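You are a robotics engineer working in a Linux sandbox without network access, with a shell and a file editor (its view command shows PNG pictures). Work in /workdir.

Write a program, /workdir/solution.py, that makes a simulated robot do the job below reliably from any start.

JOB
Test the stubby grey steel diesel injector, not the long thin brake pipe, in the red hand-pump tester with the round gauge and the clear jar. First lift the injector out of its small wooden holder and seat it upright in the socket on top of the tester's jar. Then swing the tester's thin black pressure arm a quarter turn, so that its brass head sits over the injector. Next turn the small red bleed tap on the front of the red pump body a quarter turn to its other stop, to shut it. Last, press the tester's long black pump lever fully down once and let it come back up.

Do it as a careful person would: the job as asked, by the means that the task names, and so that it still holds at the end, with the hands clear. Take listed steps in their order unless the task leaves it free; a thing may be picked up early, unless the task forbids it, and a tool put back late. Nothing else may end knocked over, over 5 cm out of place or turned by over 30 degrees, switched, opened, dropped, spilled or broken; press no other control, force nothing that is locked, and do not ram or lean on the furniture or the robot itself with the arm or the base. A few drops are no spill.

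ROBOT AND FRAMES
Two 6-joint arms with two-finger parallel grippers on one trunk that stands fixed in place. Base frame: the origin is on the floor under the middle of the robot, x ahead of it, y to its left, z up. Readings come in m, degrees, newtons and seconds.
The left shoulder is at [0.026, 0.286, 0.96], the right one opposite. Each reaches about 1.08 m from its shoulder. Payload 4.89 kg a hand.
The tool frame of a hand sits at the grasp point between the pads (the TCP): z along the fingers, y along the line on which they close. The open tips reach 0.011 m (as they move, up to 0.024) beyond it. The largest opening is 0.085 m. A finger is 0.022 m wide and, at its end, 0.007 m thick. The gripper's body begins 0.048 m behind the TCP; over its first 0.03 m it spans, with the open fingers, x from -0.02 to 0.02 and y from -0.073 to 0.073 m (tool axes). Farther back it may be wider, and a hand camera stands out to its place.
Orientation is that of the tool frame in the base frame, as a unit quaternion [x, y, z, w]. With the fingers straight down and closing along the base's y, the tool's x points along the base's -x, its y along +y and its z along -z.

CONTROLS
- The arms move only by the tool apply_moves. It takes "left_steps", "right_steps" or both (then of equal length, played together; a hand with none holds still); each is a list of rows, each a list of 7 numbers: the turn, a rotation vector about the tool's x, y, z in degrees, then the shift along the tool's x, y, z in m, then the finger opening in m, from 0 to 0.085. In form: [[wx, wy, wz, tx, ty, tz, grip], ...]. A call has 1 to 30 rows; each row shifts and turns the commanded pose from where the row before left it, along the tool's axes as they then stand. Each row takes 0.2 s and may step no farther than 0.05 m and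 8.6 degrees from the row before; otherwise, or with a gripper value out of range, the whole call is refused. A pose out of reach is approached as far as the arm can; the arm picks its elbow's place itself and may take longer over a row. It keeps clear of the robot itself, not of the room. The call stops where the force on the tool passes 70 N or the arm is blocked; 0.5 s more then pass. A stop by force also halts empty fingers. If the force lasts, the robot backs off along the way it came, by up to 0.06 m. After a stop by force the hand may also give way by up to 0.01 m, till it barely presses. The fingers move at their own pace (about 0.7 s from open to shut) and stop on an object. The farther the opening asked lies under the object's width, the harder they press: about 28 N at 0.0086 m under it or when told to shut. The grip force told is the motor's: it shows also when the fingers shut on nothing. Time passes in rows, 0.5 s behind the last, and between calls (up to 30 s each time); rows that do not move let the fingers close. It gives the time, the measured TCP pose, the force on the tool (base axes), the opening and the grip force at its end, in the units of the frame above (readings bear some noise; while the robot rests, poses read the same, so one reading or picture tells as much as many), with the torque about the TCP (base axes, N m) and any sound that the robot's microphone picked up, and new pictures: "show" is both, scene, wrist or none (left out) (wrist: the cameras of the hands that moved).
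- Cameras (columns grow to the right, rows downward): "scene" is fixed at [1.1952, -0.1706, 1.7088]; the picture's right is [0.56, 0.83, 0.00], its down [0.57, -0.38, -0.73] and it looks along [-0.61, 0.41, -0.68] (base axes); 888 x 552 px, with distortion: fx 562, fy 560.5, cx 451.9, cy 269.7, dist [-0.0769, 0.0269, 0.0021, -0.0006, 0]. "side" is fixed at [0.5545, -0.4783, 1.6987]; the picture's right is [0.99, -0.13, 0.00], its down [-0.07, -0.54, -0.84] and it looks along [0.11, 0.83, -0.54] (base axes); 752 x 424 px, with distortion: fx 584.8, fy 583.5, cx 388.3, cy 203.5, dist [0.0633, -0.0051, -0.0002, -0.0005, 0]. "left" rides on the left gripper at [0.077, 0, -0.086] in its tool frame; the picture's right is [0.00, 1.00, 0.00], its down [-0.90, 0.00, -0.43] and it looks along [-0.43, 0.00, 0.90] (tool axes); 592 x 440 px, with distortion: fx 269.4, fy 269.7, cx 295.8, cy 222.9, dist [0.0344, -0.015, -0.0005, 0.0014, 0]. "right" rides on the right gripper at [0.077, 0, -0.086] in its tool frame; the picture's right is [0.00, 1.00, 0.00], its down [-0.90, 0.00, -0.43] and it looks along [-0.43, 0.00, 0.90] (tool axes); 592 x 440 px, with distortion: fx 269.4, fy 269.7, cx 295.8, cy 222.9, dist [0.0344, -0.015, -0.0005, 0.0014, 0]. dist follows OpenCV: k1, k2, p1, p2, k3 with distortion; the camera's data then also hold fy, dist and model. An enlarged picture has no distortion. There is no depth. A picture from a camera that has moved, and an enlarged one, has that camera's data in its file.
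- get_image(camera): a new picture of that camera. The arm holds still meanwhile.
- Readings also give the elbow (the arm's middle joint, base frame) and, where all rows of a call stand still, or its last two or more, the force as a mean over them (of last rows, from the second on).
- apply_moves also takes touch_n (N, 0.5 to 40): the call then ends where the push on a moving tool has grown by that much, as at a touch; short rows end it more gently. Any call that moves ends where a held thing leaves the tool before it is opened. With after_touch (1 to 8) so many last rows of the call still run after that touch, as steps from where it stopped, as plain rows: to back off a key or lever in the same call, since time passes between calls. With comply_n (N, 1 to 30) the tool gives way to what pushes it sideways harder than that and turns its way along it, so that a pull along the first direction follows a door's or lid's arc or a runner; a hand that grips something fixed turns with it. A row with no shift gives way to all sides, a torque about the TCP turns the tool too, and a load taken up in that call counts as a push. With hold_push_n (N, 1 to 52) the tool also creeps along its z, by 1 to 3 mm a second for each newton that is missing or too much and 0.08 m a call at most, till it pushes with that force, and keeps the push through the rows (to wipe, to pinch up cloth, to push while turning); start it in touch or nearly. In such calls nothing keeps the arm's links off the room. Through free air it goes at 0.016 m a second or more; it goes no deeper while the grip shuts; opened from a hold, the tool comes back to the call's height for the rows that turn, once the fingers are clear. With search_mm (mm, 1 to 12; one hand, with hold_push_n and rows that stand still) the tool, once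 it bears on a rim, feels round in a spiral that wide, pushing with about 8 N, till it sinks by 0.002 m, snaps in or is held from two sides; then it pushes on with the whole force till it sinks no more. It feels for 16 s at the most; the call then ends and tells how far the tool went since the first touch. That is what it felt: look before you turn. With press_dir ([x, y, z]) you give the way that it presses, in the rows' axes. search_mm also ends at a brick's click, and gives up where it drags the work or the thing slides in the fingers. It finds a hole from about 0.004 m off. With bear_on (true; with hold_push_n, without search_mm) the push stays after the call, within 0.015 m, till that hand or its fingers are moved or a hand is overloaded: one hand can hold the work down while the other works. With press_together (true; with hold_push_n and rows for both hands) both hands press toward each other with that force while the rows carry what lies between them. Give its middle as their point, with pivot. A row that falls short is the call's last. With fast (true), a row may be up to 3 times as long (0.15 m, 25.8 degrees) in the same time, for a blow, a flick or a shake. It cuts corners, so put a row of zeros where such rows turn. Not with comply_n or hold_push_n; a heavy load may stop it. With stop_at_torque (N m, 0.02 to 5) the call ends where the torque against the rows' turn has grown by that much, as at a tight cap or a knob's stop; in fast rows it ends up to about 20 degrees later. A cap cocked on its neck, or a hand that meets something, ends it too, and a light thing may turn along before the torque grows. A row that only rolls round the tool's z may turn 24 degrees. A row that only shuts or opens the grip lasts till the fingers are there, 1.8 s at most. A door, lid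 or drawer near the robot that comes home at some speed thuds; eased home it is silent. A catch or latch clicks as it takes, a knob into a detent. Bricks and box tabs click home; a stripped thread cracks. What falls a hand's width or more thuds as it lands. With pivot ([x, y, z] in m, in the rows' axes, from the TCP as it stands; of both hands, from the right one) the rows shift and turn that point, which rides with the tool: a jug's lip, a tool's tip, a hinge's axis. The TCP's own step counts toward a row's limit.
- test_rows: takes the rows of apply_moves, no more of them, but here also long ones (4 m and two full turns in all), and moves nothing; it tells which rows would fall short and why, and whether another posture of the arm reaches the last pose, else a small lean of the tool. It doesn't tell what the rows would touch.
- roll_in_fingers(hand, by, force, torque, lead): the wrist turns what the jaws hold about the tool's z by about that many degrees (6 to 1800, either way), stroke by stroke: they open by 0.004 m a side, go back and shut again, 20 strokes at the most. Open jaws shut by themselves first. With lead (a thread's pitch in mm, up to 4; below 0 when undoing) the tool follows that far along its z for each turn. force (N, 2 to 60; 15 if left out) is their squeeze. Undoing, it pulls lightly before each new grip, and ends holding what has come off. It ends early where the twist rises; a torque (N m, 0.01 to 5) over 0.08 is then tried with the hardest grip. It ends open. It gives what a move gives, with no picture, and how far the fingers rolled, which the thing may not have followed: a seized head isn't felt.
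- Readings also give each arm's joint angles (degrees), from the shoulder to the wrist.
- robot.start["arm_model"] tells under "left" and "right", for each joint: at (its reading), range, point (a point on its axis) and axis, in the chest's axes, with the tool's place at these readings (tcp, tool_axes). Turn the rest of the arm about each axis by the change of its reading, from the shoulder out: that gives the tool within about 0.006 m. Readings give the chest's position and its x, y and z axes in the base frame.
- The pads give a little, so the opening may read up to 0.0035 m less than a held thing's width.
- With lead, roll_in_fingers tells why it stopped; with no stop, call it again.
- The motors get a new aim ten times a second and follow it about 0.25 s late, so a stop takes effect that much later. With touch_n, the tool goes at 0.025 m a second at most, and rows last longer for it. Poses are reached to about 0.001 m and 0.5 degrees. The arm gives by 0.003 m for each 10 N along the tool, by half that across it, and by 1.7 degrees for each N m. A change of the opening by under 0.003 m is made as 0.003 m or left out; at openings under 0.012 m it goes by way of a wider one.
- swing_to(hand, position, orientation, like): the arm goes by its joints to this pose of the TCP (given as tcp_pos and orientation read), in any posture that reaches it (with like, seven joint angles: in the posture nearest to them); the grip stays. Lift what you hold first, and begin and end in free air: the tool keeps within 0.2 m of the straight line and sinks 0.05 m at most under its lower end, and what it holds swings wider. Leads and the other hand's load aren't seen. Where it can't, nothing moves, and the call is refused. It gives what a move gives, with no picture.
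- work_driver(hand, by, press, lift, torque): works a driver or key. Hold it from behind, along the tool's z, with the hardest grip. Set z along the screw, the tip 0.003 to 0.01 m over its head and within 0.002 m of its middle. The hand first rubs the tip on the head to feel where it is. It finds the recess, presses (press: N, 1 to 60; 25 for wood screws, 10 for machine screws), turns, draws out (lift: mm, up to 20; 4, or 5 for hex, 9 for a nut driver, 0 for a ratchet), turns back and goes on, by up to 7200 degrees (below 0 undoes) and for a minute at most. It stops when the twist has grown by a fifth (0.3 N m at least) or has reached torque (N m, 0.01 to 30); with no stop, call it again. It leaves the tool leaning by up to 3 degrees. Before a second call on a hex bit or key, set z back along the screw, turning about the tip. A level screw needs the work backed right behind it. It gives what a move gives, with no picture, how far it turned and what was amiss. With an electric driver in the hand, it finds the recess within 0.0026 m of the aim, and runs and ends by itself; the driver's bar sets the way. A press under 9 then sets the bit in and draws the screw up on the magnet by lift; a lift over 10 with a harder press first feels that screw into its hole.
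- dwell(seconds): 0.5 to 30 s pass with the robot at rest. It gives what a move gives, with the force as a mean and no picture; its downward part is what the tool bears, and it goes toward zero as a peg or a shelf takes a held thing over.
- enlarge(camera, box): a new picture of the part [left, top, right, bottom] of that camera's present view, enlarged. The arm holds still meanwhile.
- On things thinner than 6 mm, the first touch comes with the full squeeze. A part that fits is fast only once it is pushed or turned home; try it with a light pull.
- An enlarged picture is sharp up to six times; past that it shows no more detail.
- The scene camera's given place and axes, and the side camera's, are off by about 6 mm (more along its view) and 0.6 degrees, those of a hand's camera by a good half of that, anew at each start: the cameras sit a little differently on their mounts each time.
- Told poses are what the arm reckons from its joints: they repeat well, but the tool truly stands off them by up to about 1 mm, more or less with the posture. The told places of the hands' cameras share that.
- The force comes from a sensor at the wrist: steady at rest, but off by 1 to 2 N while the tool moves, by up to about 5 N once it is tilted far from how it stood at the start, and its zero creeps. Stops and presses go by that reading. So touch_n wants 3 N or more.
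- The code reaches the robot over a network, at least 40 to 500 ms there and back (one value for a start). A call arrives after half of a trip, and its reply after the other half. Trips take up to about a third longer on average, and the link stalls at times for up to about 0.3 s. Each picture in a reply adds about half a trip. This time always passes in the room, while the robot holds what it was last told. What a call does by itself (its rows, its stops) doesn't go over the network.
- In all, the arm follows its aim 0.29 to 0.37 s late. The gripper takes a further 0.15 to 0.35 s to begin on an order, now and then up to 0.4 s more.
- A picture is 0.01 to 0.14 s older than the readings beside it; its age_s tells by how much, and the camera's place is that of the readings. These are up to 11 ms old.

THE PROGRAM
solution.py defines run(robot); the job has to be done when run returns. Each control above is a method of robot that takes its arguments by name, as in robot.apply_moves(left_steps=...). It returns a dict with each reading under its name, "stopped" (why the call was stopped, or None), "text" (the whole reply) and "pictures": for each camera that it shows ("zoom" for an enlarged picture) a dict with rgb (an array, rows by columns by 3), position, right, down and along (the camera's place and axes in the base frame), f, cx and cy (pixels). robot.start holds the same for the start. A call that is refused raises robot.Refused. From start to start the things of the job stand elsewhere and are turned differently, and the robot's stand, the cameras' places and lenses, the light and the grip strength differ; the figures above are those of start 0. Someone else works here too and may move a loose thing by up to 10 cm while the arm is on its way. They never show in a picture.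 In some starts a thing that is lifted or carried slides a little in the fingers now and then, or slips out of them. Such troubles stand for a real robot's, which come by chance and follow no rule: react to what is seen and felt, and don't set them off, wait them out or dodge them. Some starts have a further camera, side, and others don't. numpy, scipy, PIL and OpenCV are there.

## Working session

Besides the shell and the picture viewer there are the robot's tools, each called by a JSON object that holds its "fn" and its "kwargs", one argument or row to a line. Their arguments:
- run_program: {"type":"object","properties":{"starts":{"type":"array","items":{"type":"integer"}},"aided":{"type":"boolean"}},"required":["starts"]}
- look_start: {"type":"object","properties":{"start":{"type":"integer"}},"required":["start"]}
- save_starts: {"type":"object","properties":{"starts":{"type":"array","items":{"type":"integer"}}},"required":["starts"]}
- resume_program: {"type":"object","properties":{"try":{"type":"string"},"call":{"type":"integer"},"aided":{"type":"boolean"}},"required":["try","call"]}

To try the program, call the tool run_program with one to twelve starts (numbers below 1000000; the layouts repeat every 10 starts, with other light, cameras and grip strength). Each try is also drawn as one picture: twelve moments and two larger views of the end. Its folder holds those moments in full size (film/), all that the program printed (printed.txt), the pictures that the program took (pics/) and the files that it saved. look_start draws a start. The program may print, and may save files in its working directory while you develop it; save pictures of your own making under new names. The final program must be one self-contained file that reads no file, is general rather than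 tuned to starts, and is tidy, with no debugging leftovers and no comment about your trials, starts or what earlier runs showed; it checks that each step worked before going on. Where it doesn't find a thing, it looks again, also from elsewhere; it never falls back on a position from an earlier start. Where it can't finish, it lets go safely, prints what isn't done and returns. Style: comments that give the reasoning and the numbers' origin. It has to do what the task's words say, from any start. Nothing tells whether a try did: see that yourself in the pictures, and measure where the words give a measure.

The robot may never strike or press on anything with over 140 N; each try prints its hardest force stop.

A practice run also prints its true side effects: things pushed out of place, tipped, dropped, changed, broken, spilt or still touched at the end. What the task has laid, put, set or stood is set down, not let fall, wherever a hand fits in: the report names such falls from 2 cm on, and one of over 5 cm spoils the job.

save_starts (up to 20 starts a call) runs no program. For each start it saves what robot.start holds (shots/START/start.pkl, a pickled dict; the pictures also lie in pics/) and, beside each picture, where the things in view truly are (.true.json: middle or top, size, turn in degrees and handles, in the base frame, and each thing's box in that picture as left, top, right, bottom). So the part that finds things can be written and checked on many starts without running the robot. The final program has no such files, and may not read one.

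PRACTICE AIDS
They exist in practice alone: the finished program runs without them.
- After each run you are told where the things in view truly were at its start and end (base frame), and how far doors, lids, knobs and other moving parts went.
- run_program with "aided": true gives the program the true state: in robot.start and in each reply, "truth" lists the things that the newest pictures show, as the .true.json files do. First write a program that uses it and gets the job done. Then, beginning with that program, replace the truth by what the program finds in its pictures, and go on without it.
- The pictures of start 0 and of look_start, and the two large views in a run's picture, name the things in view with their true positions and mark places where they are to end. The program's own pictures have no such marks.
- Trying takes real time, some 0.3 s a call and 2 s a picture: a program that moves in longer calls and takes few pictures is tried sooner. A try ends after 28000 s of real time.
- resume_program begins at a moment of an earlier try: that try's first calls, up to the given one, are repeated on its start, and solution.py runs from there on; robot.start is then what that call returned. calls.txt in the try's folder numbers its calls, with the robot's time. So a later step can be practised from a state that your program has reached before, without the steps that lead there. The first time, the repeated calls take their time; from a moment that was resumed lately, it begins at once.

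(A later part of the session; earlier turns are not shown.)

{"fn": "run_program", "kwargs": {
  "starts": [29,30,31,32,33,34,36,37],
  "aided": true
}}

```text
start 29: the program ran to its end; ended at 62 s after 42 calls; force stops 0; side effects: none; picture: runs/010_start29/film.png
truly, at the start (base frame, m): diesel injector middle [0.598, -0.038, 0.912], turned -45.0 degrees; diesel nozzle tester holder top [0.771, -0.176, 0.96], turned -135.0 degrees; diesel nozzle tester pressure pipe middle [0.772, -0.261, 1.06], turned to 0.0 degrees (shut 0.0, open 90.0); diesel nozzle tester bleed tap middle [0.812, -0.034, 0.975], turned to 90.0 degrees (shut 0.0, open 90.0); diesel nozzle tester pump lever middle [0.853, 0.025, 1.037], turned to -0.0 degrees (shut 0.0, open 35.0)
truly, at the end (base frame, m): diesel injector middle [0.624, 0.054, 0.873], turned 108.0 degrees; diesel nozzle tester holder top [0.771, -0.176, 0.96], turned -135.0 degrees; diesel nozzle tester pressure pipe middle [0.772, -0.261, 1.06], turned to 0.0 degrees (shut 0.0, open 90.0); diesel nozzle tester bleed tap middle [0.812, -0.034, 0.975], turned to 90.0 degrees (shut 0.0, open 90.0); diesel nozzle tester pump lever middle [0.853, 0.025, 1.037], turned to -0.0 degrees (shut 0.0, open 35.0); diesel nozzle tester bar gauge needle middle [0.854, -0.135, 1.102], turned to -0.0 degrees (shut 0.0, open 270.0); diesel nozzle tester sealing head middle [0.771, -0.261, 1.043], slid to -0.0 (shut 0.0, open 0.008); nozzle holder middle [0.577, -0.059, 0.878], turned -135.0 degrees
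truly, parts that move: diesel nozzle tester pressure pipe turns from 0 (shut) to 90 (open) degrees: 0 at the start, 0 to 0 on the way, 0 at the end; diesel nozzle tester bleed tap turns from 0 (shut) to 90 (open) degrees: 90 at the start, 90 to 90 on the way, 90 at the end; diesel nozzle tester pump lever turns from 0 (shut) to 35 (open) degrees: -0 at the start, -0 to -0 on the way, -0 at the end; diesel nozzle tester bar gauge needle turns from 0 (shut) to 270 (open) degrees: -0 at the start, -0 to -0 on the way, -0 at the end; diesel nozzle tester sealing head slides from 0 (shut) to 8 (open) mm: -0 at the start, -0 to -0 on the way, -0 at the end; springs drawer slides from 0 (shut) to 351 (open) mm: 0 at the start, 0 to 0 on the way, 0 at the end

start 30: the program ran to its end; ended at 60 s after 42 calls; force stops 0; side effects: none; picture: runs/010_start30/film.png
truly, at the start (base frame, m): diesel injector middle [0.7, 0.228, 0.912], turned 0.0 degrees; diesel nozzle tester holder top [0.92, 0.17, 0.96], turned -90.0 degrees; diesel nozzle tester pressure pipe middle [0.98, 0.111, 1.06], turned to 0.0 degrees (shut 0.0, open 90.0); diesel nozzle tester bleed tap middle [0.848, 0.3, 0.975], turned to 90.0 degrees (shut 0.0, open 90.0); diesel nozzle tester pump lever middle [0.836, 0.37, 1.037], turned to -0.0 degrees (shut 0.0, open 35.0)
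truly, at the end (base frame, m): diesel injector middle [0.754, 0.32, 0.873], turned -50.0 degrees; diesel nozzle tester holder top [0.92, 0.17, 0.96], turned -90.0 degrees; diesel nozzle tester pressure pipe middle [0.98, 0.111, 1.06], turned to 0.0 degrees (shut 0.0, open 90.0); diesel nozzle tester bleed tap middle [0.848, 0.3, 0.975], turned to 90.0 degrees (shut 0.0, open 90.0); diesel nozzle tester pump lever middle [0.836, 0.37, 1.037], turned to -0.0 degrees (shut 0.0, open 35.0); diesel nozzle tester bar gauge needle middle [0.95, 0.258, 1.102], turned to -0.0 degrees (shut 0.0, open 270.0); diesel nozzle tester sealing head middle [0.98, 0.11, 1.043], slid to -0.0 (shut 0.0, open 0.008); nozzle holder middle [0.7, 0.198, 0.878], turned -90.0 degrees
truly, parts that move: diesel nozzle tester pressure pipe turns from 0 (shut) to 90 (open) degrees: 0 at the start, 0 to 0 on the way, 0 at the end; diesel nozzle tester bleed tap turns from 0 (shut) to 90 (open) degrees: 90 at the start, 90 to 90 on the way, 90 at the end; diesel nozzle tester pump lever turns from 0 (shut) to 35 (open) degrees: -0 at the start, -0 to -0 on the way, -0 at the end; diesel nozzle tester bar gauge needle turns from 0 (shut) to 270 (open) degrees: -0 at the start, -0 to -0 on the way, -0 at the end; diesel nozzle tester sealing head slides from 0 (shut) to 8 (open) mm: -0 at the start, -0 to -0 on the way, -0 at the end; springs drawer slides from 0 (shut) to 351 (open) mm: 0 at the start, 0 to 0 on the way, 0 at the end

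start 31: the program ran to its end; ended at 65 s after 42 calls; force stops 0; side effects: test nozzle was dropped, not set down; picture: runs/010_start31/film.png
truly, at the start (base frame, m): diesel injector middle [0.624, 0.058, 0.912], turned -45.0 degrees; diesel nozzle tester holder top [0.771, -0.106, 0.96], turned -135.0 degrees; diesel nozzle tester pressure pipe middle [0.771, -0.19, 1.06], turned to 0.0 degrees (shut 0.0, open 90.0); diesel nozzle tester bleed tap middle [0.812, 0.037, 0.975], turned to 90.0 degrees (shut 0.0, open 90.0); diesel nozzle tester pump lever middle [0.853, 0.096, 1.037], turned to -0.0 degrees (shut 0.0, open 35.0)
truly, at the end (base frame, m): diesel injector middle [0.785, -0.048, 0.879], turned -86.0 degrees; diesel nozzle tester holder top [0.771, -0.106, 0.96], turned -135.0 degrees; diesel nozzle tester pressure pipe middle [0.771, -0.19, 1.06], turned to 0.0 degrees (shut 0.0, open 90.0); diesel nozzle tester bleed tap middle [0.812, 0.037, 0.975], turned to 90.0 degrees (shut 0.0, open 90.0); diesel nozzle tester pump lever middle [0.853, 0.096, 1.037], turned to -0.0 degrees (shut 0.0, open 35.0); diesel nozzle tester bar gauge needle middle [0.854, -0.064, 1.102], turned to -0.0 degrees (shut 0.0, open 270.0); diesel nozzle tester sealing head middle [0.771, -0.191, 1.043], slid to -0.0 (shut 0.0, open 0.008); nozzle holder middle [0.602, 0.037, 0.878], turned -135.0 degrees
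truly, parts that move: diesel nozzle tester pressure pipe turns from 0 (shut) to 90 (open) degrees: 0 at the start, 0 to 0 on the way, 0 at the end; diesel nozzle tester bleed tap turns from 0 (shut) to 90 (open) degrees: 90 at the start, 90 to 90 on the way, 90 at the end; diesel nozzle tester pump lever turns from 0 (shut) to 35 (open) degrees: -0 at the start, -0 to -0 on the way, -0 at the end; diesel nozzle tester bar gauge needle turns from 0 (shut) to 270 (open) degrees: -0 at the start, -0 to -0 on the way, -0 at the end; diesel nozzle tester sealing head slides from 0 (shut) to 8 (open) mm: -0 at the start, -0 to -0 on the way, -0 at the end; springs drawer slides from 0 (shut) to 351 (open) mm: 0 at the start, 0 to 0 on the way, 0 at the end

start 32: the program ran to its end; ended at 56 s after 42 calls; force stops 0; side effects: test nozzle was dropped, not set down; picture: runs/010_start32/film.png
truly, at the start (base frame, m): diesel injector middle [0.65, 0.274, 0.912], turned 0.0 degrees; diesel nozzle tester holder top [0.87, 0.17, 0.96], turned -90.0 degrees; diesel nozzle tester pressure pipe middle [0.93, 0.111, 1.06], turned to 0.0 degrees (shut 0.0, open 90.0); diesel nozzle tester bleed tap middle [0.798, 0.3, 0.975], turned to 90.0 degrees (shut 0.0, open 90.0); diesel nozzle tester pump lever middle [0.786, 0.37, 1.037], turned to -0.0 degrees (shut 0.0, open 35.0)
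truly, at the end (base frame, m): diesel injector middle [0.801, 0.23, 0.879], turned 132.0 degrees; diesel nozzle tester holder top [0.87, 0.17, 0.96], turned -90.0 degrees; diesel nozzle tester pressure pipe middle [0.93, 0.111, 1.06], turned to 0.0 degrees (shut 0.0, open 90.0); diesel nozzle tester bleed tap middle [0.798, 0.3, 0.975], turned to 90.0 degrees (shut 0.0, open 90.0); diesel nozzle tester pump lever middle [0.786, 0.37, 1.037], turned to -0.0 degrees (shut 0.0, open 35.0); diesel nozzle tester bar gauge needle middle [0.9, 0.258, 1.102], turned to -0.0 degrees (shut 0.0, open 270.0); diesel nozzle tester sealing head middle [0.93, 0.11, 1.043], slid to -0.0 (shut 0.0, open 0.008); nozzle holder middle [0.65, 0.244, 0.878], turned -90.0 degrees
truly, parts that move: diesel nozzle tester pressure pipe turns from 0 (shut) to 90 (open) degrees: 0 at the start, 0 to 0 on the way, 0 at the end; diesel nozzle tester bleed tap turns from 0 (shut) to 90 (open) degrees: 90 at the start, 90 to 90 on the way, 90 at the end; diesel nozzle tester pump lever turns from 0 (shut) to 35 (open) degrees: -0 at the start, -0 to -0 on the way, -0 at the end; diesel nozzle tester bar gauge needle turns from 0 (shut) to 270 (open) degrees: -0 at the start, -0 to -0 on the way, -0 at the end; diesel nozzle tester sealing head slides from 0 (shut) to 8 (open) mm: -0 at the start, -0 to -0 on the way, -0 at the end; springs drawer slides from 0 (shut) to 351 (open) mm: 0 at the start, 0 to 0 on the way, 0 at the end

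start 33: the program ran to its end; ended at 62 s after 42 calls; force stops 0; side effects: none; picture: runs/010_start33/film.png
truly, at the start (base frame, m): diesel injector middle [0.749, 0.1, 0.912], turned 0.0 degrees; diesel nozzle tester holder top [0.92, 0.17, 0.96], turned -90.0 degrees; diesel nozzle tester pressure pipe middle [0.98, 0.111, 1.06], turned to 0.0 degrees (shut 0.0, open 90.0); diesel nozzle tester bleed tap middle [0.848, 0.3, 0.975], turned to 90.0 degrees (shut 0.0, open 90.0); diesel nozzle tester pump lever middle [0.836, 0.37, 1.037], turned to -0.0 degrees (shut 0.0, open 35.0)
truly, at the end (base frame, m): diesel injector middle [0.826, 0.057, 0.873], turned -101.0 degrees; diesel nozzle tester holder top [0.92, 0.17, 0.96], turned -90.0 degrees; diesel nozzle tester pressure pipe middle [0.98, 0.111, 1.06], turned to 0.0 degrees (shut 0.0, open 90.0); diesel nozzle tester bleed tap middle [0.848, 0.3, 0.975], turned to 90.0 degrees (shut 0.0, open 90.0); diesel nozzle tester pump lever middle [0.836, 0.37, 1.037], turned to -0.0 degrees (shut 0.0, open 35.0); diesel nozzle tester bar gauge needle middle [0.95, 0.258, 1.102], turned to -0.0 degrees (shut 0.0, open 270.0); diesel nozzle tester sealing head middle [0.98, 0.11, 1.043], slid to -0.0 (shut 0.0, open 0.008); nozzle holder middle [0.748, 0.068, 0.878], turned -91.0 degrees
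truly, parts that move: diesel nozzle tester pressure pipe turns from 0 (shut) to 90 (open) degrees: 0 at the start, 0 to 0 on the way, 0 at the end; diesel nozzle tester bleed tap turns from 0 (shut) to 90 (open) degrees: 90 at the start, 90 to 90 on the way, 90 at the end; diesel nozzle tester pump lever turns from 0 (shut) to 35 (open) degrees: -0 at the start, -0 to -0 on the way, -0 at the end; diesel nozzle tester bar gauge needle turns from 0 (shut) to 270 (open) degrees: -0 at the start, -0 to -0 on the way, -0 at the end; diesel nozzle tester sealing head slides from 0 (shut) to 8 (open) mm: -0 at the start, -0 to -0 on the way, -0 at the end; springs drawer slides from 0 (shut) to 351 (open) mm: 0 at the start, 0 to 0 on the way, 0 at the end

start 34: the program ran to its end; ended at 65 s after 42 calls; force stops 0; side effects: none; picture: runs/010_start34/film.png
truly, at the start (base frame, m): diesel injector middle [0.61, 0.026, 0.912], turned -45.0 degrees; diesel nozzle tester holder top [0.841, -0.106, 0.96], turned -135.0 degrees; diesel nozzle tester pressure pipe middle [0.842, -0.19, 1.06], turned to 0.0 degrees (shut 0.0, open 90.0); diesel nozzle tester bleed tap middle [0.882, 0.037, 0.975], turned to 90.0 degrees (shut 0.0, open 90.0); diesel nozzle tester pump lever middle [0.924, 0.096, 1.037], turned to -0.0 degrees (shut 0.0, open 35.0)
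truly, at the end (base frame, m): diesel injector middle [0.754, 0.022, 0.873], turned -46.0 degrees; diesel nozzle tester holder top [0.841, -0.106, 0.96], turned -135.0 degrees; diesel nozzle tester pressure pipe middle [0.842, -0.19, 1.06], turned to 0.0 degrees (shut 0.0, open 90.0); diesel nozzle tester bleed tap middle [0.882, 0.037, 0.975], turned to 90.0 degrees (shut 0.0, open 90.0); diesel nozzle tester pump lever middle [0.924, 0.096, 1.037], turned to -0.0 degrees (shut 0.0, open 35.0); diesel nozzle tester bar gauge needle middle [0.925, -0.064, 1.102], turned to -0.0 degrees (shut 0.0, open 270.0); diesel nozzle tester sealing head middle [0.842, -0.191, 1.043], slid to -0.0 (shut 0.0, open 0.008); nozzle holder middle [0.589, 0.005, 0.878], turned -135.0 degrees
truly, parts that move: diesel nozzle tester pressure pipe turns from 0 (shut) to 90 (open) degrees: 0 at the start, 0 to 0 on the way, 0 at the end; diesel nozzle tester bleed tap turns from 0 (shut) to 90 (open) degrees: 90 at the start, 90 to 90 on the way, 90 at the end; diesel nozzle tester pump lever turns from 0 (shut) to 35 (open) degrees: -0 at the start, -0 to -0 on the way, -0 at the end; diesel nozzle tester bar gauge needle turns from 0 (shut) to 270 (open) degrees: -0 at the start, -0 to -0 on the way, -0 at the end; diesel nozzle tester sealing head slides from 0 (shut) to 8 (open) mm: -0 at the start, -0 to -0 on the way, -0 at the end; springs drawer slides from 0 (shut) to 351 (open) mm: 0 at the start, 0 to 0 on the way, 0 at the end

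start 36: the program ran to its end; ended at 62 s after 42 calls; force stops 0; side effects: none; picture: runs/010_start36/film.png
truly, at the start (base frame, m): diesel injector middle [0.555, -0.414, 0.912], turned -45.0 degrees; diesel nozzle tester holder top [0.735, -0.495, 0.96], turned -135.0 degrees; diesel nozzle tester pressure pipe middle [0.736, -0.579, 1.06], turned to 0.0 degrees (shut 0.0, open 90.0); diesel nozzle tester bleed tap middle [0.776, -0.352, 0.975], turned to 90.0 degrees (shut 0.0, open 90.0); diesel nozzle tester pump lever middle [0.818, -0.294, 1.037], turned to -0.0 degrees (shut 0.0, open 35.0); diesel nozzle tester sealing head middle [0.735, -0.58, 1.043], slid to -0.0 (shut 0.0, open 0.008); diesel nozzle tester bar gauge needle middle [0.819, -0.453, 1.102], turned to -0.0 degrees (shut 0.0, open 270.0); nozzle holder middle [0.534, -0.435, 0.878], turned -135.0 degrees
truly, at the end (base frame, m): diesel injector middle [0.677, -0.379, 0.873], turned -133.0 degrees; diesel nozzle tester holder top [0.735, -0.495, 0.96], turned -135.0 degrees; diesel nozzle tester pressure pipe middle [0.736, -0.579, 1.06], turned to 0.0 degrees (shut 0.0, open 90.0); diesel nozzle tester bleed tap middle [0.776, -0.352, 0.975], turned to 90.0 degrees (shut 0.0, open 90.0); diesel nozzle tester pump lever middle [0.818, -0.294, 1.037], turned to -0.0 degrees (shut 0.0, open 35.0); diesel nozzle tester bar gauge needle middle [0.819, -0.453, 1.102], turned to -0.0 degrees (shut 0.0, open 270.0); diesel nozzle tester sealing head middle [0.735, -0.58, 1.043], slid to -0.0 (shut 0.0, open 0.008); nozzle holder middle [0.534, -0.435, 0.878], turned -135.0 degrees
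truly, parts that move: diesel nozzle tester pressure pipe turns from 0 (shut) to 90 (open) degrees: 0 at the start, 0 to 0 on the way, 0 at the end; diesel nozzle tester bleed tap turns from 0 (shut) to 90 (open) degrees: 90 at the start, 90 to 90 on the way, 90 at the end; diesel nozzle tester pump lever turns from 0 (shut) to 35 (open) degrees: -0 at the start, -0 to -0 on the way, -0 at the end; diesel nozzle tester sealing head slides from 0 (shut) to 8 (open) mm: -0 at the start, -0 to -0 on the way, -0 at the end; diesel nozzle tester bar gauge needle turns from 0 (shut) to 270 (open) degrees: -0 at the start, -0 to -0 on the way, -0 at the end; springs drawer slides from 0 (shut) to 351 (open) mm: 0 at the start, 0 to 0 on the way, 0 at the end

start 37: the program ran to its end; ended at 66 s after 42 calls; force stops 0; side effects: none; picture: runs/010_start37/film.png
truly, at the start (base frame, m): diesel injector middle [0.583, 0.1, 0.912], turned 0.0 degrees; diesel nozzle tester holder top [0.87, 0.17, 0.96], turned -90.0 degrees; diesel nozzle tester pressure pipe middle [0.93, 0.111, 1.06], turned to 0.0 degrees (shut 0.0, open 90.0); diesel nozzle tester bleed tap middle [0.798, 0.3, 0.975], turned to 90.0 degrees (shut 0.0, open 90.0); diesel nozzle tester pump lever middle [0.786, 0.37, 1.037], turned to -0.0 degrees (shut 0.0, open 35.0)
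truly, at the end (base frame, m): diesel injector middle [0.755, 0.202, 0.873], turned 26.0 degrees; diesel nozzle tester holder top [0.87, 0.17, 0.96], turned -90.0 degrees; diesel nozzle tester pressure pipe middle [0.93, 0.111, 1.06], turned to 0.0 degrees (shut 0.0, open 90.0); diesel nozzle tester bleed tap middle [0.798, 0.3, 0.975], turned to 90.0 degrees (shut 0.0, open 90.0); diesel nozzle tester pump lever middle [0.786, 0.37, 1.037], turned to -0.0 degrees (shut 0.0, open 35.0); diesel nozzle tester bar gauge needle middle [0.9, 0.258, 1.102], turned to -0.0 degrees (shut 0.0, open 270.0); diesel nozzle tester sealing head middle [0.93, 0.11, 1.043], slid to -0.0 (shut 0.0, open 0.008); nozzle holder middle [0.583, 0.07, 0.878], turned -90.0 degrees
truly, parts that move: diesel nozzle tester pressure pipe turns from 0 (shut) to 90 (open) degrees: 0 at the start, 0 to 0 on the way, 0 at the end; diesel nozzle tester bleed tap turns from 0 (shut) to 90 (open) degrees: 90 at the start, 90 to 90 on the way, 90 at the end; diesel nozzle tester pump lever turns from 0 (shut) to 35 (open) degrees: -0 at the start, -0 to -0 on the way, -0 at the end; diesel nozzle tester sealing head slides from 0 (shut) to 8 (open) mm: -0 at the start, -0 to -0 on the way, -0 at the end; diesel nozzle tester bar gauge needle turns from 0 (shut) to 270 (open) degrees: -0 at the start, -0 to -0 on the way, -0 at the end; springs drawer slides from 0 (shut) to 351 (open) mm: 0 at the start, 0 to 0 on the way, 0 at the end
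```

```bash
cd /workdir && ls && ls dev runs && cat mk.sh && cat src/a_head.py
```

```text
dev
mk.sh
mont.py
pics
runs
shots
solution.py
src
start0
dev:
base.py
cal1.py
clr.py
drop.py
e1.py
e2.py
e3.py
e4.py
geo.py
lib.py
m1.py
mounts.pkl
show.py
t1.py
t10.py
t2.py
t3.py
t4.py
t5.py
t6.py
t7.py
t8.py
t9.py
wrap.py

runs:
002_start0
003_start0
004_start0
005_start0
006_start0
007_start1
007_start10
007_start11
007_start12
007_start2
007_start3
007_start4
007_start5
007_start6
007_start7
007_start8
007_start9
008_start0
008_start4
008_start6
009_start20
009_start21
009_start22
009_start23
009_start24
009_start25
009_start26
009_start27
009_start28
009_start29
010_start29
010_start30
010_start31
010_start32
010_start33
010_start34
010_start36
010_start37
#!/bin/sh
cd /workdir; cat src/*.py dev/wrap.py "$@" > solution.py; python -m py_compile solution.py && rm -rf __pycache__
"""Test a diesel injector in the hand-pump nozzle tester.

The tester, the injector and its holder are described as boxes and cylinders.
They are found by correlating a rough rendering with the pictures and then
placed precisely by fitting their outlines to the pictures' edges. All motions
are laid out in the tester's frame, checked for reach and clearance before they
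are made, and confirmed afterwards by touch and by sight.

Lengths are in metres, angles in degrees. The things' sizes and colours were
measured in close-up pictures; the gripper's come from the robot's data.

Tester frame: origin on the bench top under the socket, x from the tester's
front to its back, y from the jar towards the pump, z up.
"""
from collections import namedtuple
from itertools import product

import cv2
import numpy as np
from scipy.spatial.transform import Rotation

X, Y, Z = np.eye(3)


class NotDone(Exception):
    """A step could not be carried out or confirmed."""


# ------------------------------------------------------------------ geometry

def unit(v):
    v = np.asarray(v, float)
    return v / (np.linalg.norm(v, axis=-1, keepdims=True) + 1e-12)


def rot(axis, degrees):
    return Rotation.from_rotvec(unit(axis) * degrees, degrees=True).as_matrix()


def angle_between(a, b):
    return np.degrees(np.arccos(np.clip(unit(a) @ unit(b), -1, 1)))


def heading_of(v):
    return np.degrees(np.arctan2(v[1], v[0]))


class Pose:
    """A frame: its origin p and its axes, the columns of R."""

    def __init__(self, p=(0, 0, 0), R=np.eye(3)):
        self.p, self.R = np.array(p, float), R

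    def __matmul__(self, other):
        if isinstance(other, Pose):
            return Pose(self @ other.p, self.R @ other.R)
        return np.asarray(other, float) @ self.R.T + self.p

    def inverse(self):
        return Pose(-self.p @ self.R, self.R.T)

    def shifted(self, by):
        return Pose(self.p + by, self.R)

    def backed(self, by):
        return self.shifted(-by * self.R[:, 2])

    def steps_to(self, goal, step, turn):
        """Evenly spaced poses on the straight way to goal, goal included."""
        spin = Rotation.from_matrix(self.R.T @ goal.R).as_rotvec(degrees=True)
        angle = np.linalg.norm(spin)
        count = int(max(np.linalg.norm(goal.p - self.p) / step, angle / turn)) + 1
        return [Pose(self.p + s * (goal.p - self.p), self.R @ rot(spin, s * angle))
                for s in np.arange(1, count + 1) / count]


# A box, or a cylinder about its third axis. Paint is the colour of its upward
# and of its upright faces; parts without paint are not looked for in pictures.
Part = namedtuple('Part', 'name round centre axes half paint')


def box(name, low, high, paint=None):
    low, high = np.array(low, float), np.array(high, float)
    return Part(name, False, (low + high) / 2, np.eye(3), abs(high - low) / 2, paint)


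def rod(name, a, b, radius, paint=None):
    a, b = np.array(a, float), np.array(b, float)
    z = unit(b - a)
    x = unit(np.cross((0.36, 0.8, 0.48), z))  # any direction along which no part lies
    return Part(name, True, (a + b) / 2, np.column_stack([x, np.cross(z, x), z]),
                np.array([radius, radius, np.linalg.norm(b - a) / 2]), paint)


def post(name, x, y, bottom, top, radius, paint=None):
    return rod(name, (x, y, bottom), (x, y, top), radius, paint)


def placed(parts, pose):
    return [q._replace(centre=pose @ q.centre, axes=pose.R @ q.axes) for q in parts]


def distance_to(part, points):
    """Distance of points from a part's surface, negative inside."""
    q = abs((points - part.centre) @ part.axes)
    d = np.c_[np.hypot(q[:, 0], q[:, 1]), q[:, 2]] - part.half[1:] if part.round else q - part.half
    return np.linalg.norm(np.maximum(d, 0), axis=1) + np.minimum(d.max(1), 0)


def ray_depth(part, eye, rays):
    """How far each ray from eye runs till it meets the part; inf if it misses."""
    o = (eye - part.centre) @ part.axes / part.half
    d = rays @ part.axes / part.half + 1e-12
    near, far = np.minimum((-1 - o) / d, (1 - o) / d), np.maximum((-1 - o) / d, (1 - o) / d)
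    if part.round:
        a, b = (d[:, :2] ** 2).sum(1), d[:, :2] @ o[:2]
        root = np.sqrt(np.maximum(b * b - a * (o[:2] @ o[:2] - 1), 0))
        near, far = np.maximum(near[:, 2], (-b - root) / a), np.minimum(far[:, 2], (-b + root) / a)
    else:
        near, far = near.max(1), far.min(1)
    return np.where((near < far) & (near > 0), near, np.inf)


def outline(part, eye, spacing):
    """Points and tangents of the part's edges seen from eye, in units of its half sizes."""
    o = (eye - part.centre) @ part.axes / part.half
    points, tangents, lines = [np.empty((0, 3))], [np.empty((0, 3))], []
    if part.round:
        away, facing = np.hypot(o[0], o[1]), np.arctan2(o[1], o[0])
        flat = part.half[2] < 0.0003  # the mouth of a bore: one circle and no flanks
        if away > 1 and not flat:
            flanks = facing + np.array([-1, 1]) * np.arccos(1 / away)
            lines = [(np.cos(a) * X + np.sin(a) * Y, Z) for a in flanks]
        count = int(np.clip(2 * np.pi * part.half[0] / spacing, 8, 48))
        for end in (1,) if flat else (-1, 1):
            a = np.arange(count) * 2 * np.pi / count
            a = a[(end * o[2] > 1) | (away * np.cos(a - facing) > 1), None]
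            points.append(np.cos(a) * X + np.sin(a) * Y + end * Z)
            tangents.append(np.cos(a) * Y - np.sin(a) * X)
    else:
        for (along, u, v), s, t in product(((X, Y, Z), (Y, Z, X), (Z, X, Y)), (-1, 1), (-1, 1)):
            if (s * o @ u > 1) != (t * o @ v > 1):
                lines.append((s * u + t * v, along))
    for middle, along in lines:
        count = int(np.clip(2 * part.half @ along / spacing, 1, 30))
        points.append(middle + ((2 * np.arange(count)[:, None] + 1) / count - 1) * along)
        tangents.append(np.tile(along, (count, 1)))
    return np.vstack(points), np.vstack(tangents)


# ---------------------------------------------------------------- the things

BENCH_HEIGHT = 0.86  # where the search begins; the edge fit then measures it

BENCH = ((180, 155, 120), (180, 155, 120))
WOOD = ((205, 150, 100), (80, 45, 25))
PLATE = ((78, 76, 78), (30, 30, 30))
BLACK = ((70, 74, 80), (22, 22, 24))
HOLE = ((25, 22, 22), (25, 22, 22))
STEEL = ((150, 135, 135), (48, 36, 32))
RED = ((225, 65, 65), (125, 22, 20))
FUEL = ((250, 245, 130), (160, 130, 40))
BRASS = ((185, 135, 65), (90, 60, 25))

SOCKET_FLOOR, SOCKET_RIM = 0.100, 0.124
PLATE_TOP = 0.005
HOLDER_TOP, CUP_RIM, CUP_SPACING = 0.012, 0.0354, 0.06
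INJECTOR_LENGTH, HEX_RADIUS = 0.08, 0.014


class Control(namedtuple('Control', 'name pivot axis rest travel grip radius')):
    """A hinged handle. It points along rest and turns about axis by travel to its
    other stop; grip gives the span of its sleeve from the pivot, radius its radius."""

    def direction(self, angle):
        return rot(self.axis, angle) @ self.rest

    def point(self, angle, distance):
        return np.array(self.pivot) + distance * self.direction(angle)

    def onward(self, angle):
        return np.cross(self.axis, self.direction(angle))

    def parts(self, angle, shank_radius, paint):
        inner, outer = (self.point(angle, distance) for distance in self.grip)
        return [rod(self.name, self.point(angle, 0.008), inner, shank_radius, STEEL),
                rod(self.name, inner, outer, self.radius, paint)]


PRESSURE_ARM = Control('pressure arm', (0.06, 0, 0.2), -Z, -Y, 90, (0.049, 0.109), 0.009)
TAP = Control('bleed tap', (-0.072, 0.13, 0.09), X, Z, 90, (0.023, 0.048), 0.008)
LEVER = Control('pump lever', (0.02, 0.203, 0.1), -Y, rot(Y, 36) @ -X, 35, (0.147, 0.236), 0.011)

# The brass head hangs under the pressure arm: its distance from the pivot, its
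# radius, and how far its rim lies under the arm's axis.
HEAD_AT, HEAD_RADIUS, HEAD_DROP = 0.06, 0.022, 0.014


def tester_parts(arm=0, tap=0, lever=0):
    head = PRESSURE_ARM.point(arm, HEAD_AT) - HEAD_DROP * Z
    return [
        box('plate', (-0.09, -0.06, 0), (0.09, 0.22, PLATE_TOP), PLATE),
        *(post('bolt', x, y, PLATE_TOP, 0.0065, 0.0077, STEEL)
          for x, y in product((-0.078, 0.078), (-0.048, 0.208))),
        post('jar', 0, 0, PLATE_TOP, SOCKET_FLOOR, 0.041),
        post('socket', 0, 0, SOCKET_FLOOR, SOCKET_RIM, 0.0297, STEEL),
        post('socket', 0, 0, SOCKET_RIM, SOCKET_RIM + 0.0002, 0.013, HOLE),
        box('pump', (-0.038, 0.102, PLATE_TOP), (0.038, 0.178, 0.118), RED),
        post('fuel', 0, 0.14, 0.12, 0.1805, 0.028, FUEL),
        post('reservoir', 0, 0.14, 0.12, 0.2, 0.031),
        rod('gauge', (0.026, 0.08, 0.25), (0.049, 0.08, 0.25), 0.04, STEEL),
        post('gauge post', 0.06, 0.08, PLATE_TOP, 0.233, 0.0066, STEEL),
        post('arm post', 0.06, 0, PLATE_TOP, 0.193, 0.0066, STEEL),
        post('arm post', 0.06, 0, 0.193, 0.207, 0.0092, STEEL),
        rod('tap stem', (-0.08, 0.13, 0.09), (-0.04, 0.13, 0.09), 0.007, BRASS),
        rod('head', head - 0.003 * Z, head, HEAD_RADIUS - 0.0005, BRASS),
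        *PRESSURE_ARM.parts(arm, 0.0047, BLACK),
        *TAP.parts(tap, 0.004, RED),
        *LEVER.parts(lever, 0.006, BLACK)]


# The injector stands on the origin along z. Its hexagon comes last: as that may be
# turned any way, only the round parts before it have a known outline.
INJECTOR = [post('injector', 0, 0, bottom, top, radius, STEEL) for bottom, top, radius in (
    (0.001, 0.008, 0.0067), (0.008, 0.031, 0.0114), (0.045, 0.0619, 0.011),
    (0.065, INJECTOR_LENGTH, 0.0059), (0.031, 0.045, HEX_RADIUS))]

# The holder's origin is the floor of the cup that the injector is in.
HOLDER = [
    box('holder', (-0.03, -CUP_SPACING - 0.029, -HOLDER_TOP), (0.03, 0.029, 0), WOOD),
    *(post('cup', 0, y, 0, CUP_RIM - HOLDER_TOP, 0.0184, BLACK) for y in (0, -CUP_SPACING)),
    *(post('cup', 0, y, CUP_RIM - HOLDER_TOP, CUP_RIM - HOLDER_TOP + 0.0002, 0.0132, HOLE)
      for y in (0, -CUP_SPACING))]

# In the tester's frame: the bench, and the room on both sides of the tester. What stands
# there is not surveyed, so the hand keeps to the lane between.
SURROUNDINGS = [box('bench', (-0.4, -0.3, -0.1), (0.5, 1, 0)),
                box('left side', (-0.35, 0.36, 0), (0.5, 1, 0.45)),
                box('right side', (-0.15, -1, 0), (0.5, -0.33, 0.22))]

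# --------------------------------------------------------------- the gripper

OPEN = 0.085
PAD_HALF_WIDTH, PAD_THICKNESS, PAD_LENGTH = 0.011, 0.0075, 0.0375


def tip_reach(opening):
    """How far the tips lie beyond the TCP: they swing on links 57.5 mm long,
    from 11 mm when open to 24 mm when shut."""
    return np.sqrt(0.0575 ** 2 - (opening / 2 - 0.0057) ** 2) - 0.033


def pad_outline(opening):
    """The pads' edges that the hand's camera sees against the room, and their outward directions."""
    inner, outer, tip = opening / 2 + 0.0004, opening / 2 + 0.0067, tip_reach(opening)
    edges = [np.c_[np.linspace(a, b, 10), np.tile(outward, (10, 1))] for a, b, outward in (
        ((0.01, inner + 0.001, tip - 0.002), (0.01, outer - 0.001, tip - 0.002), X),  # rounded corner
        ((0.006, inner, tip), (-0.006, inner, tip), -Y),
        ((-PAD_HALF_WIDTH, inner, tip - 0.006), (-PAD_HALF_WIDTH, inner, tip - 0.026), -Y))]
    both = np.vstack([edge * (1, side, 1, 1, side, 1) for edge in edges for side in (-1, 1)])
    return both[:, :3], both[:, 3:]


def string_of_balls(a, b, radius):
    count = int(np.linalg.norm(np.subtract(b, a)) / radius) + 2
    return np.c_[np.linspace(a, b, count), np.full(count, radius)]


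def hand_balls(opening):
    """The gripper as balls (x, y, z, radius) in the tool frame."""
    half, tip = opening / 2, tip_reach(opening)
    balls = [string_of_balls((0, 0, -0.1), (0, 0, -0.24), 0.04),  # body and wrist
             [(0.085, 0, -0.1, 0.025), (-0.052, 0, -0.105, 0.03)]]  # camera; box opposite it
    for x, y in product((-1, 1), (-1, 1)):
        for a, b, radius in (  # pad, outer link, inner link
                ((0.007, half + 0.004, tip - 0.004), (0.007, half + 0.007, tip - 0.037), 0.004),
                ((0.006, half + 0.022, tip - 0.05), (0.006, 0.052 + half / 4, tip - 0.09), 0.01),
                ((0.01, half + 0.009, tip - 0.047), (0.01, 0.02, -0.075), 0.009)):
            balls.append(string_of_balls(a, b, radius) * (x, y, 1, 1))
    return np.vstack(balls)


def tool_axes(heading, tilt, roll=0):
    """Fingers tilted from straight down towards heading; unrolled, the camera trails below."""
    return rot(Z, heading) @ rot(Y, -tilt) @ np.diag([-1.0, 1, -1]) @ rot(Z, roll)
```

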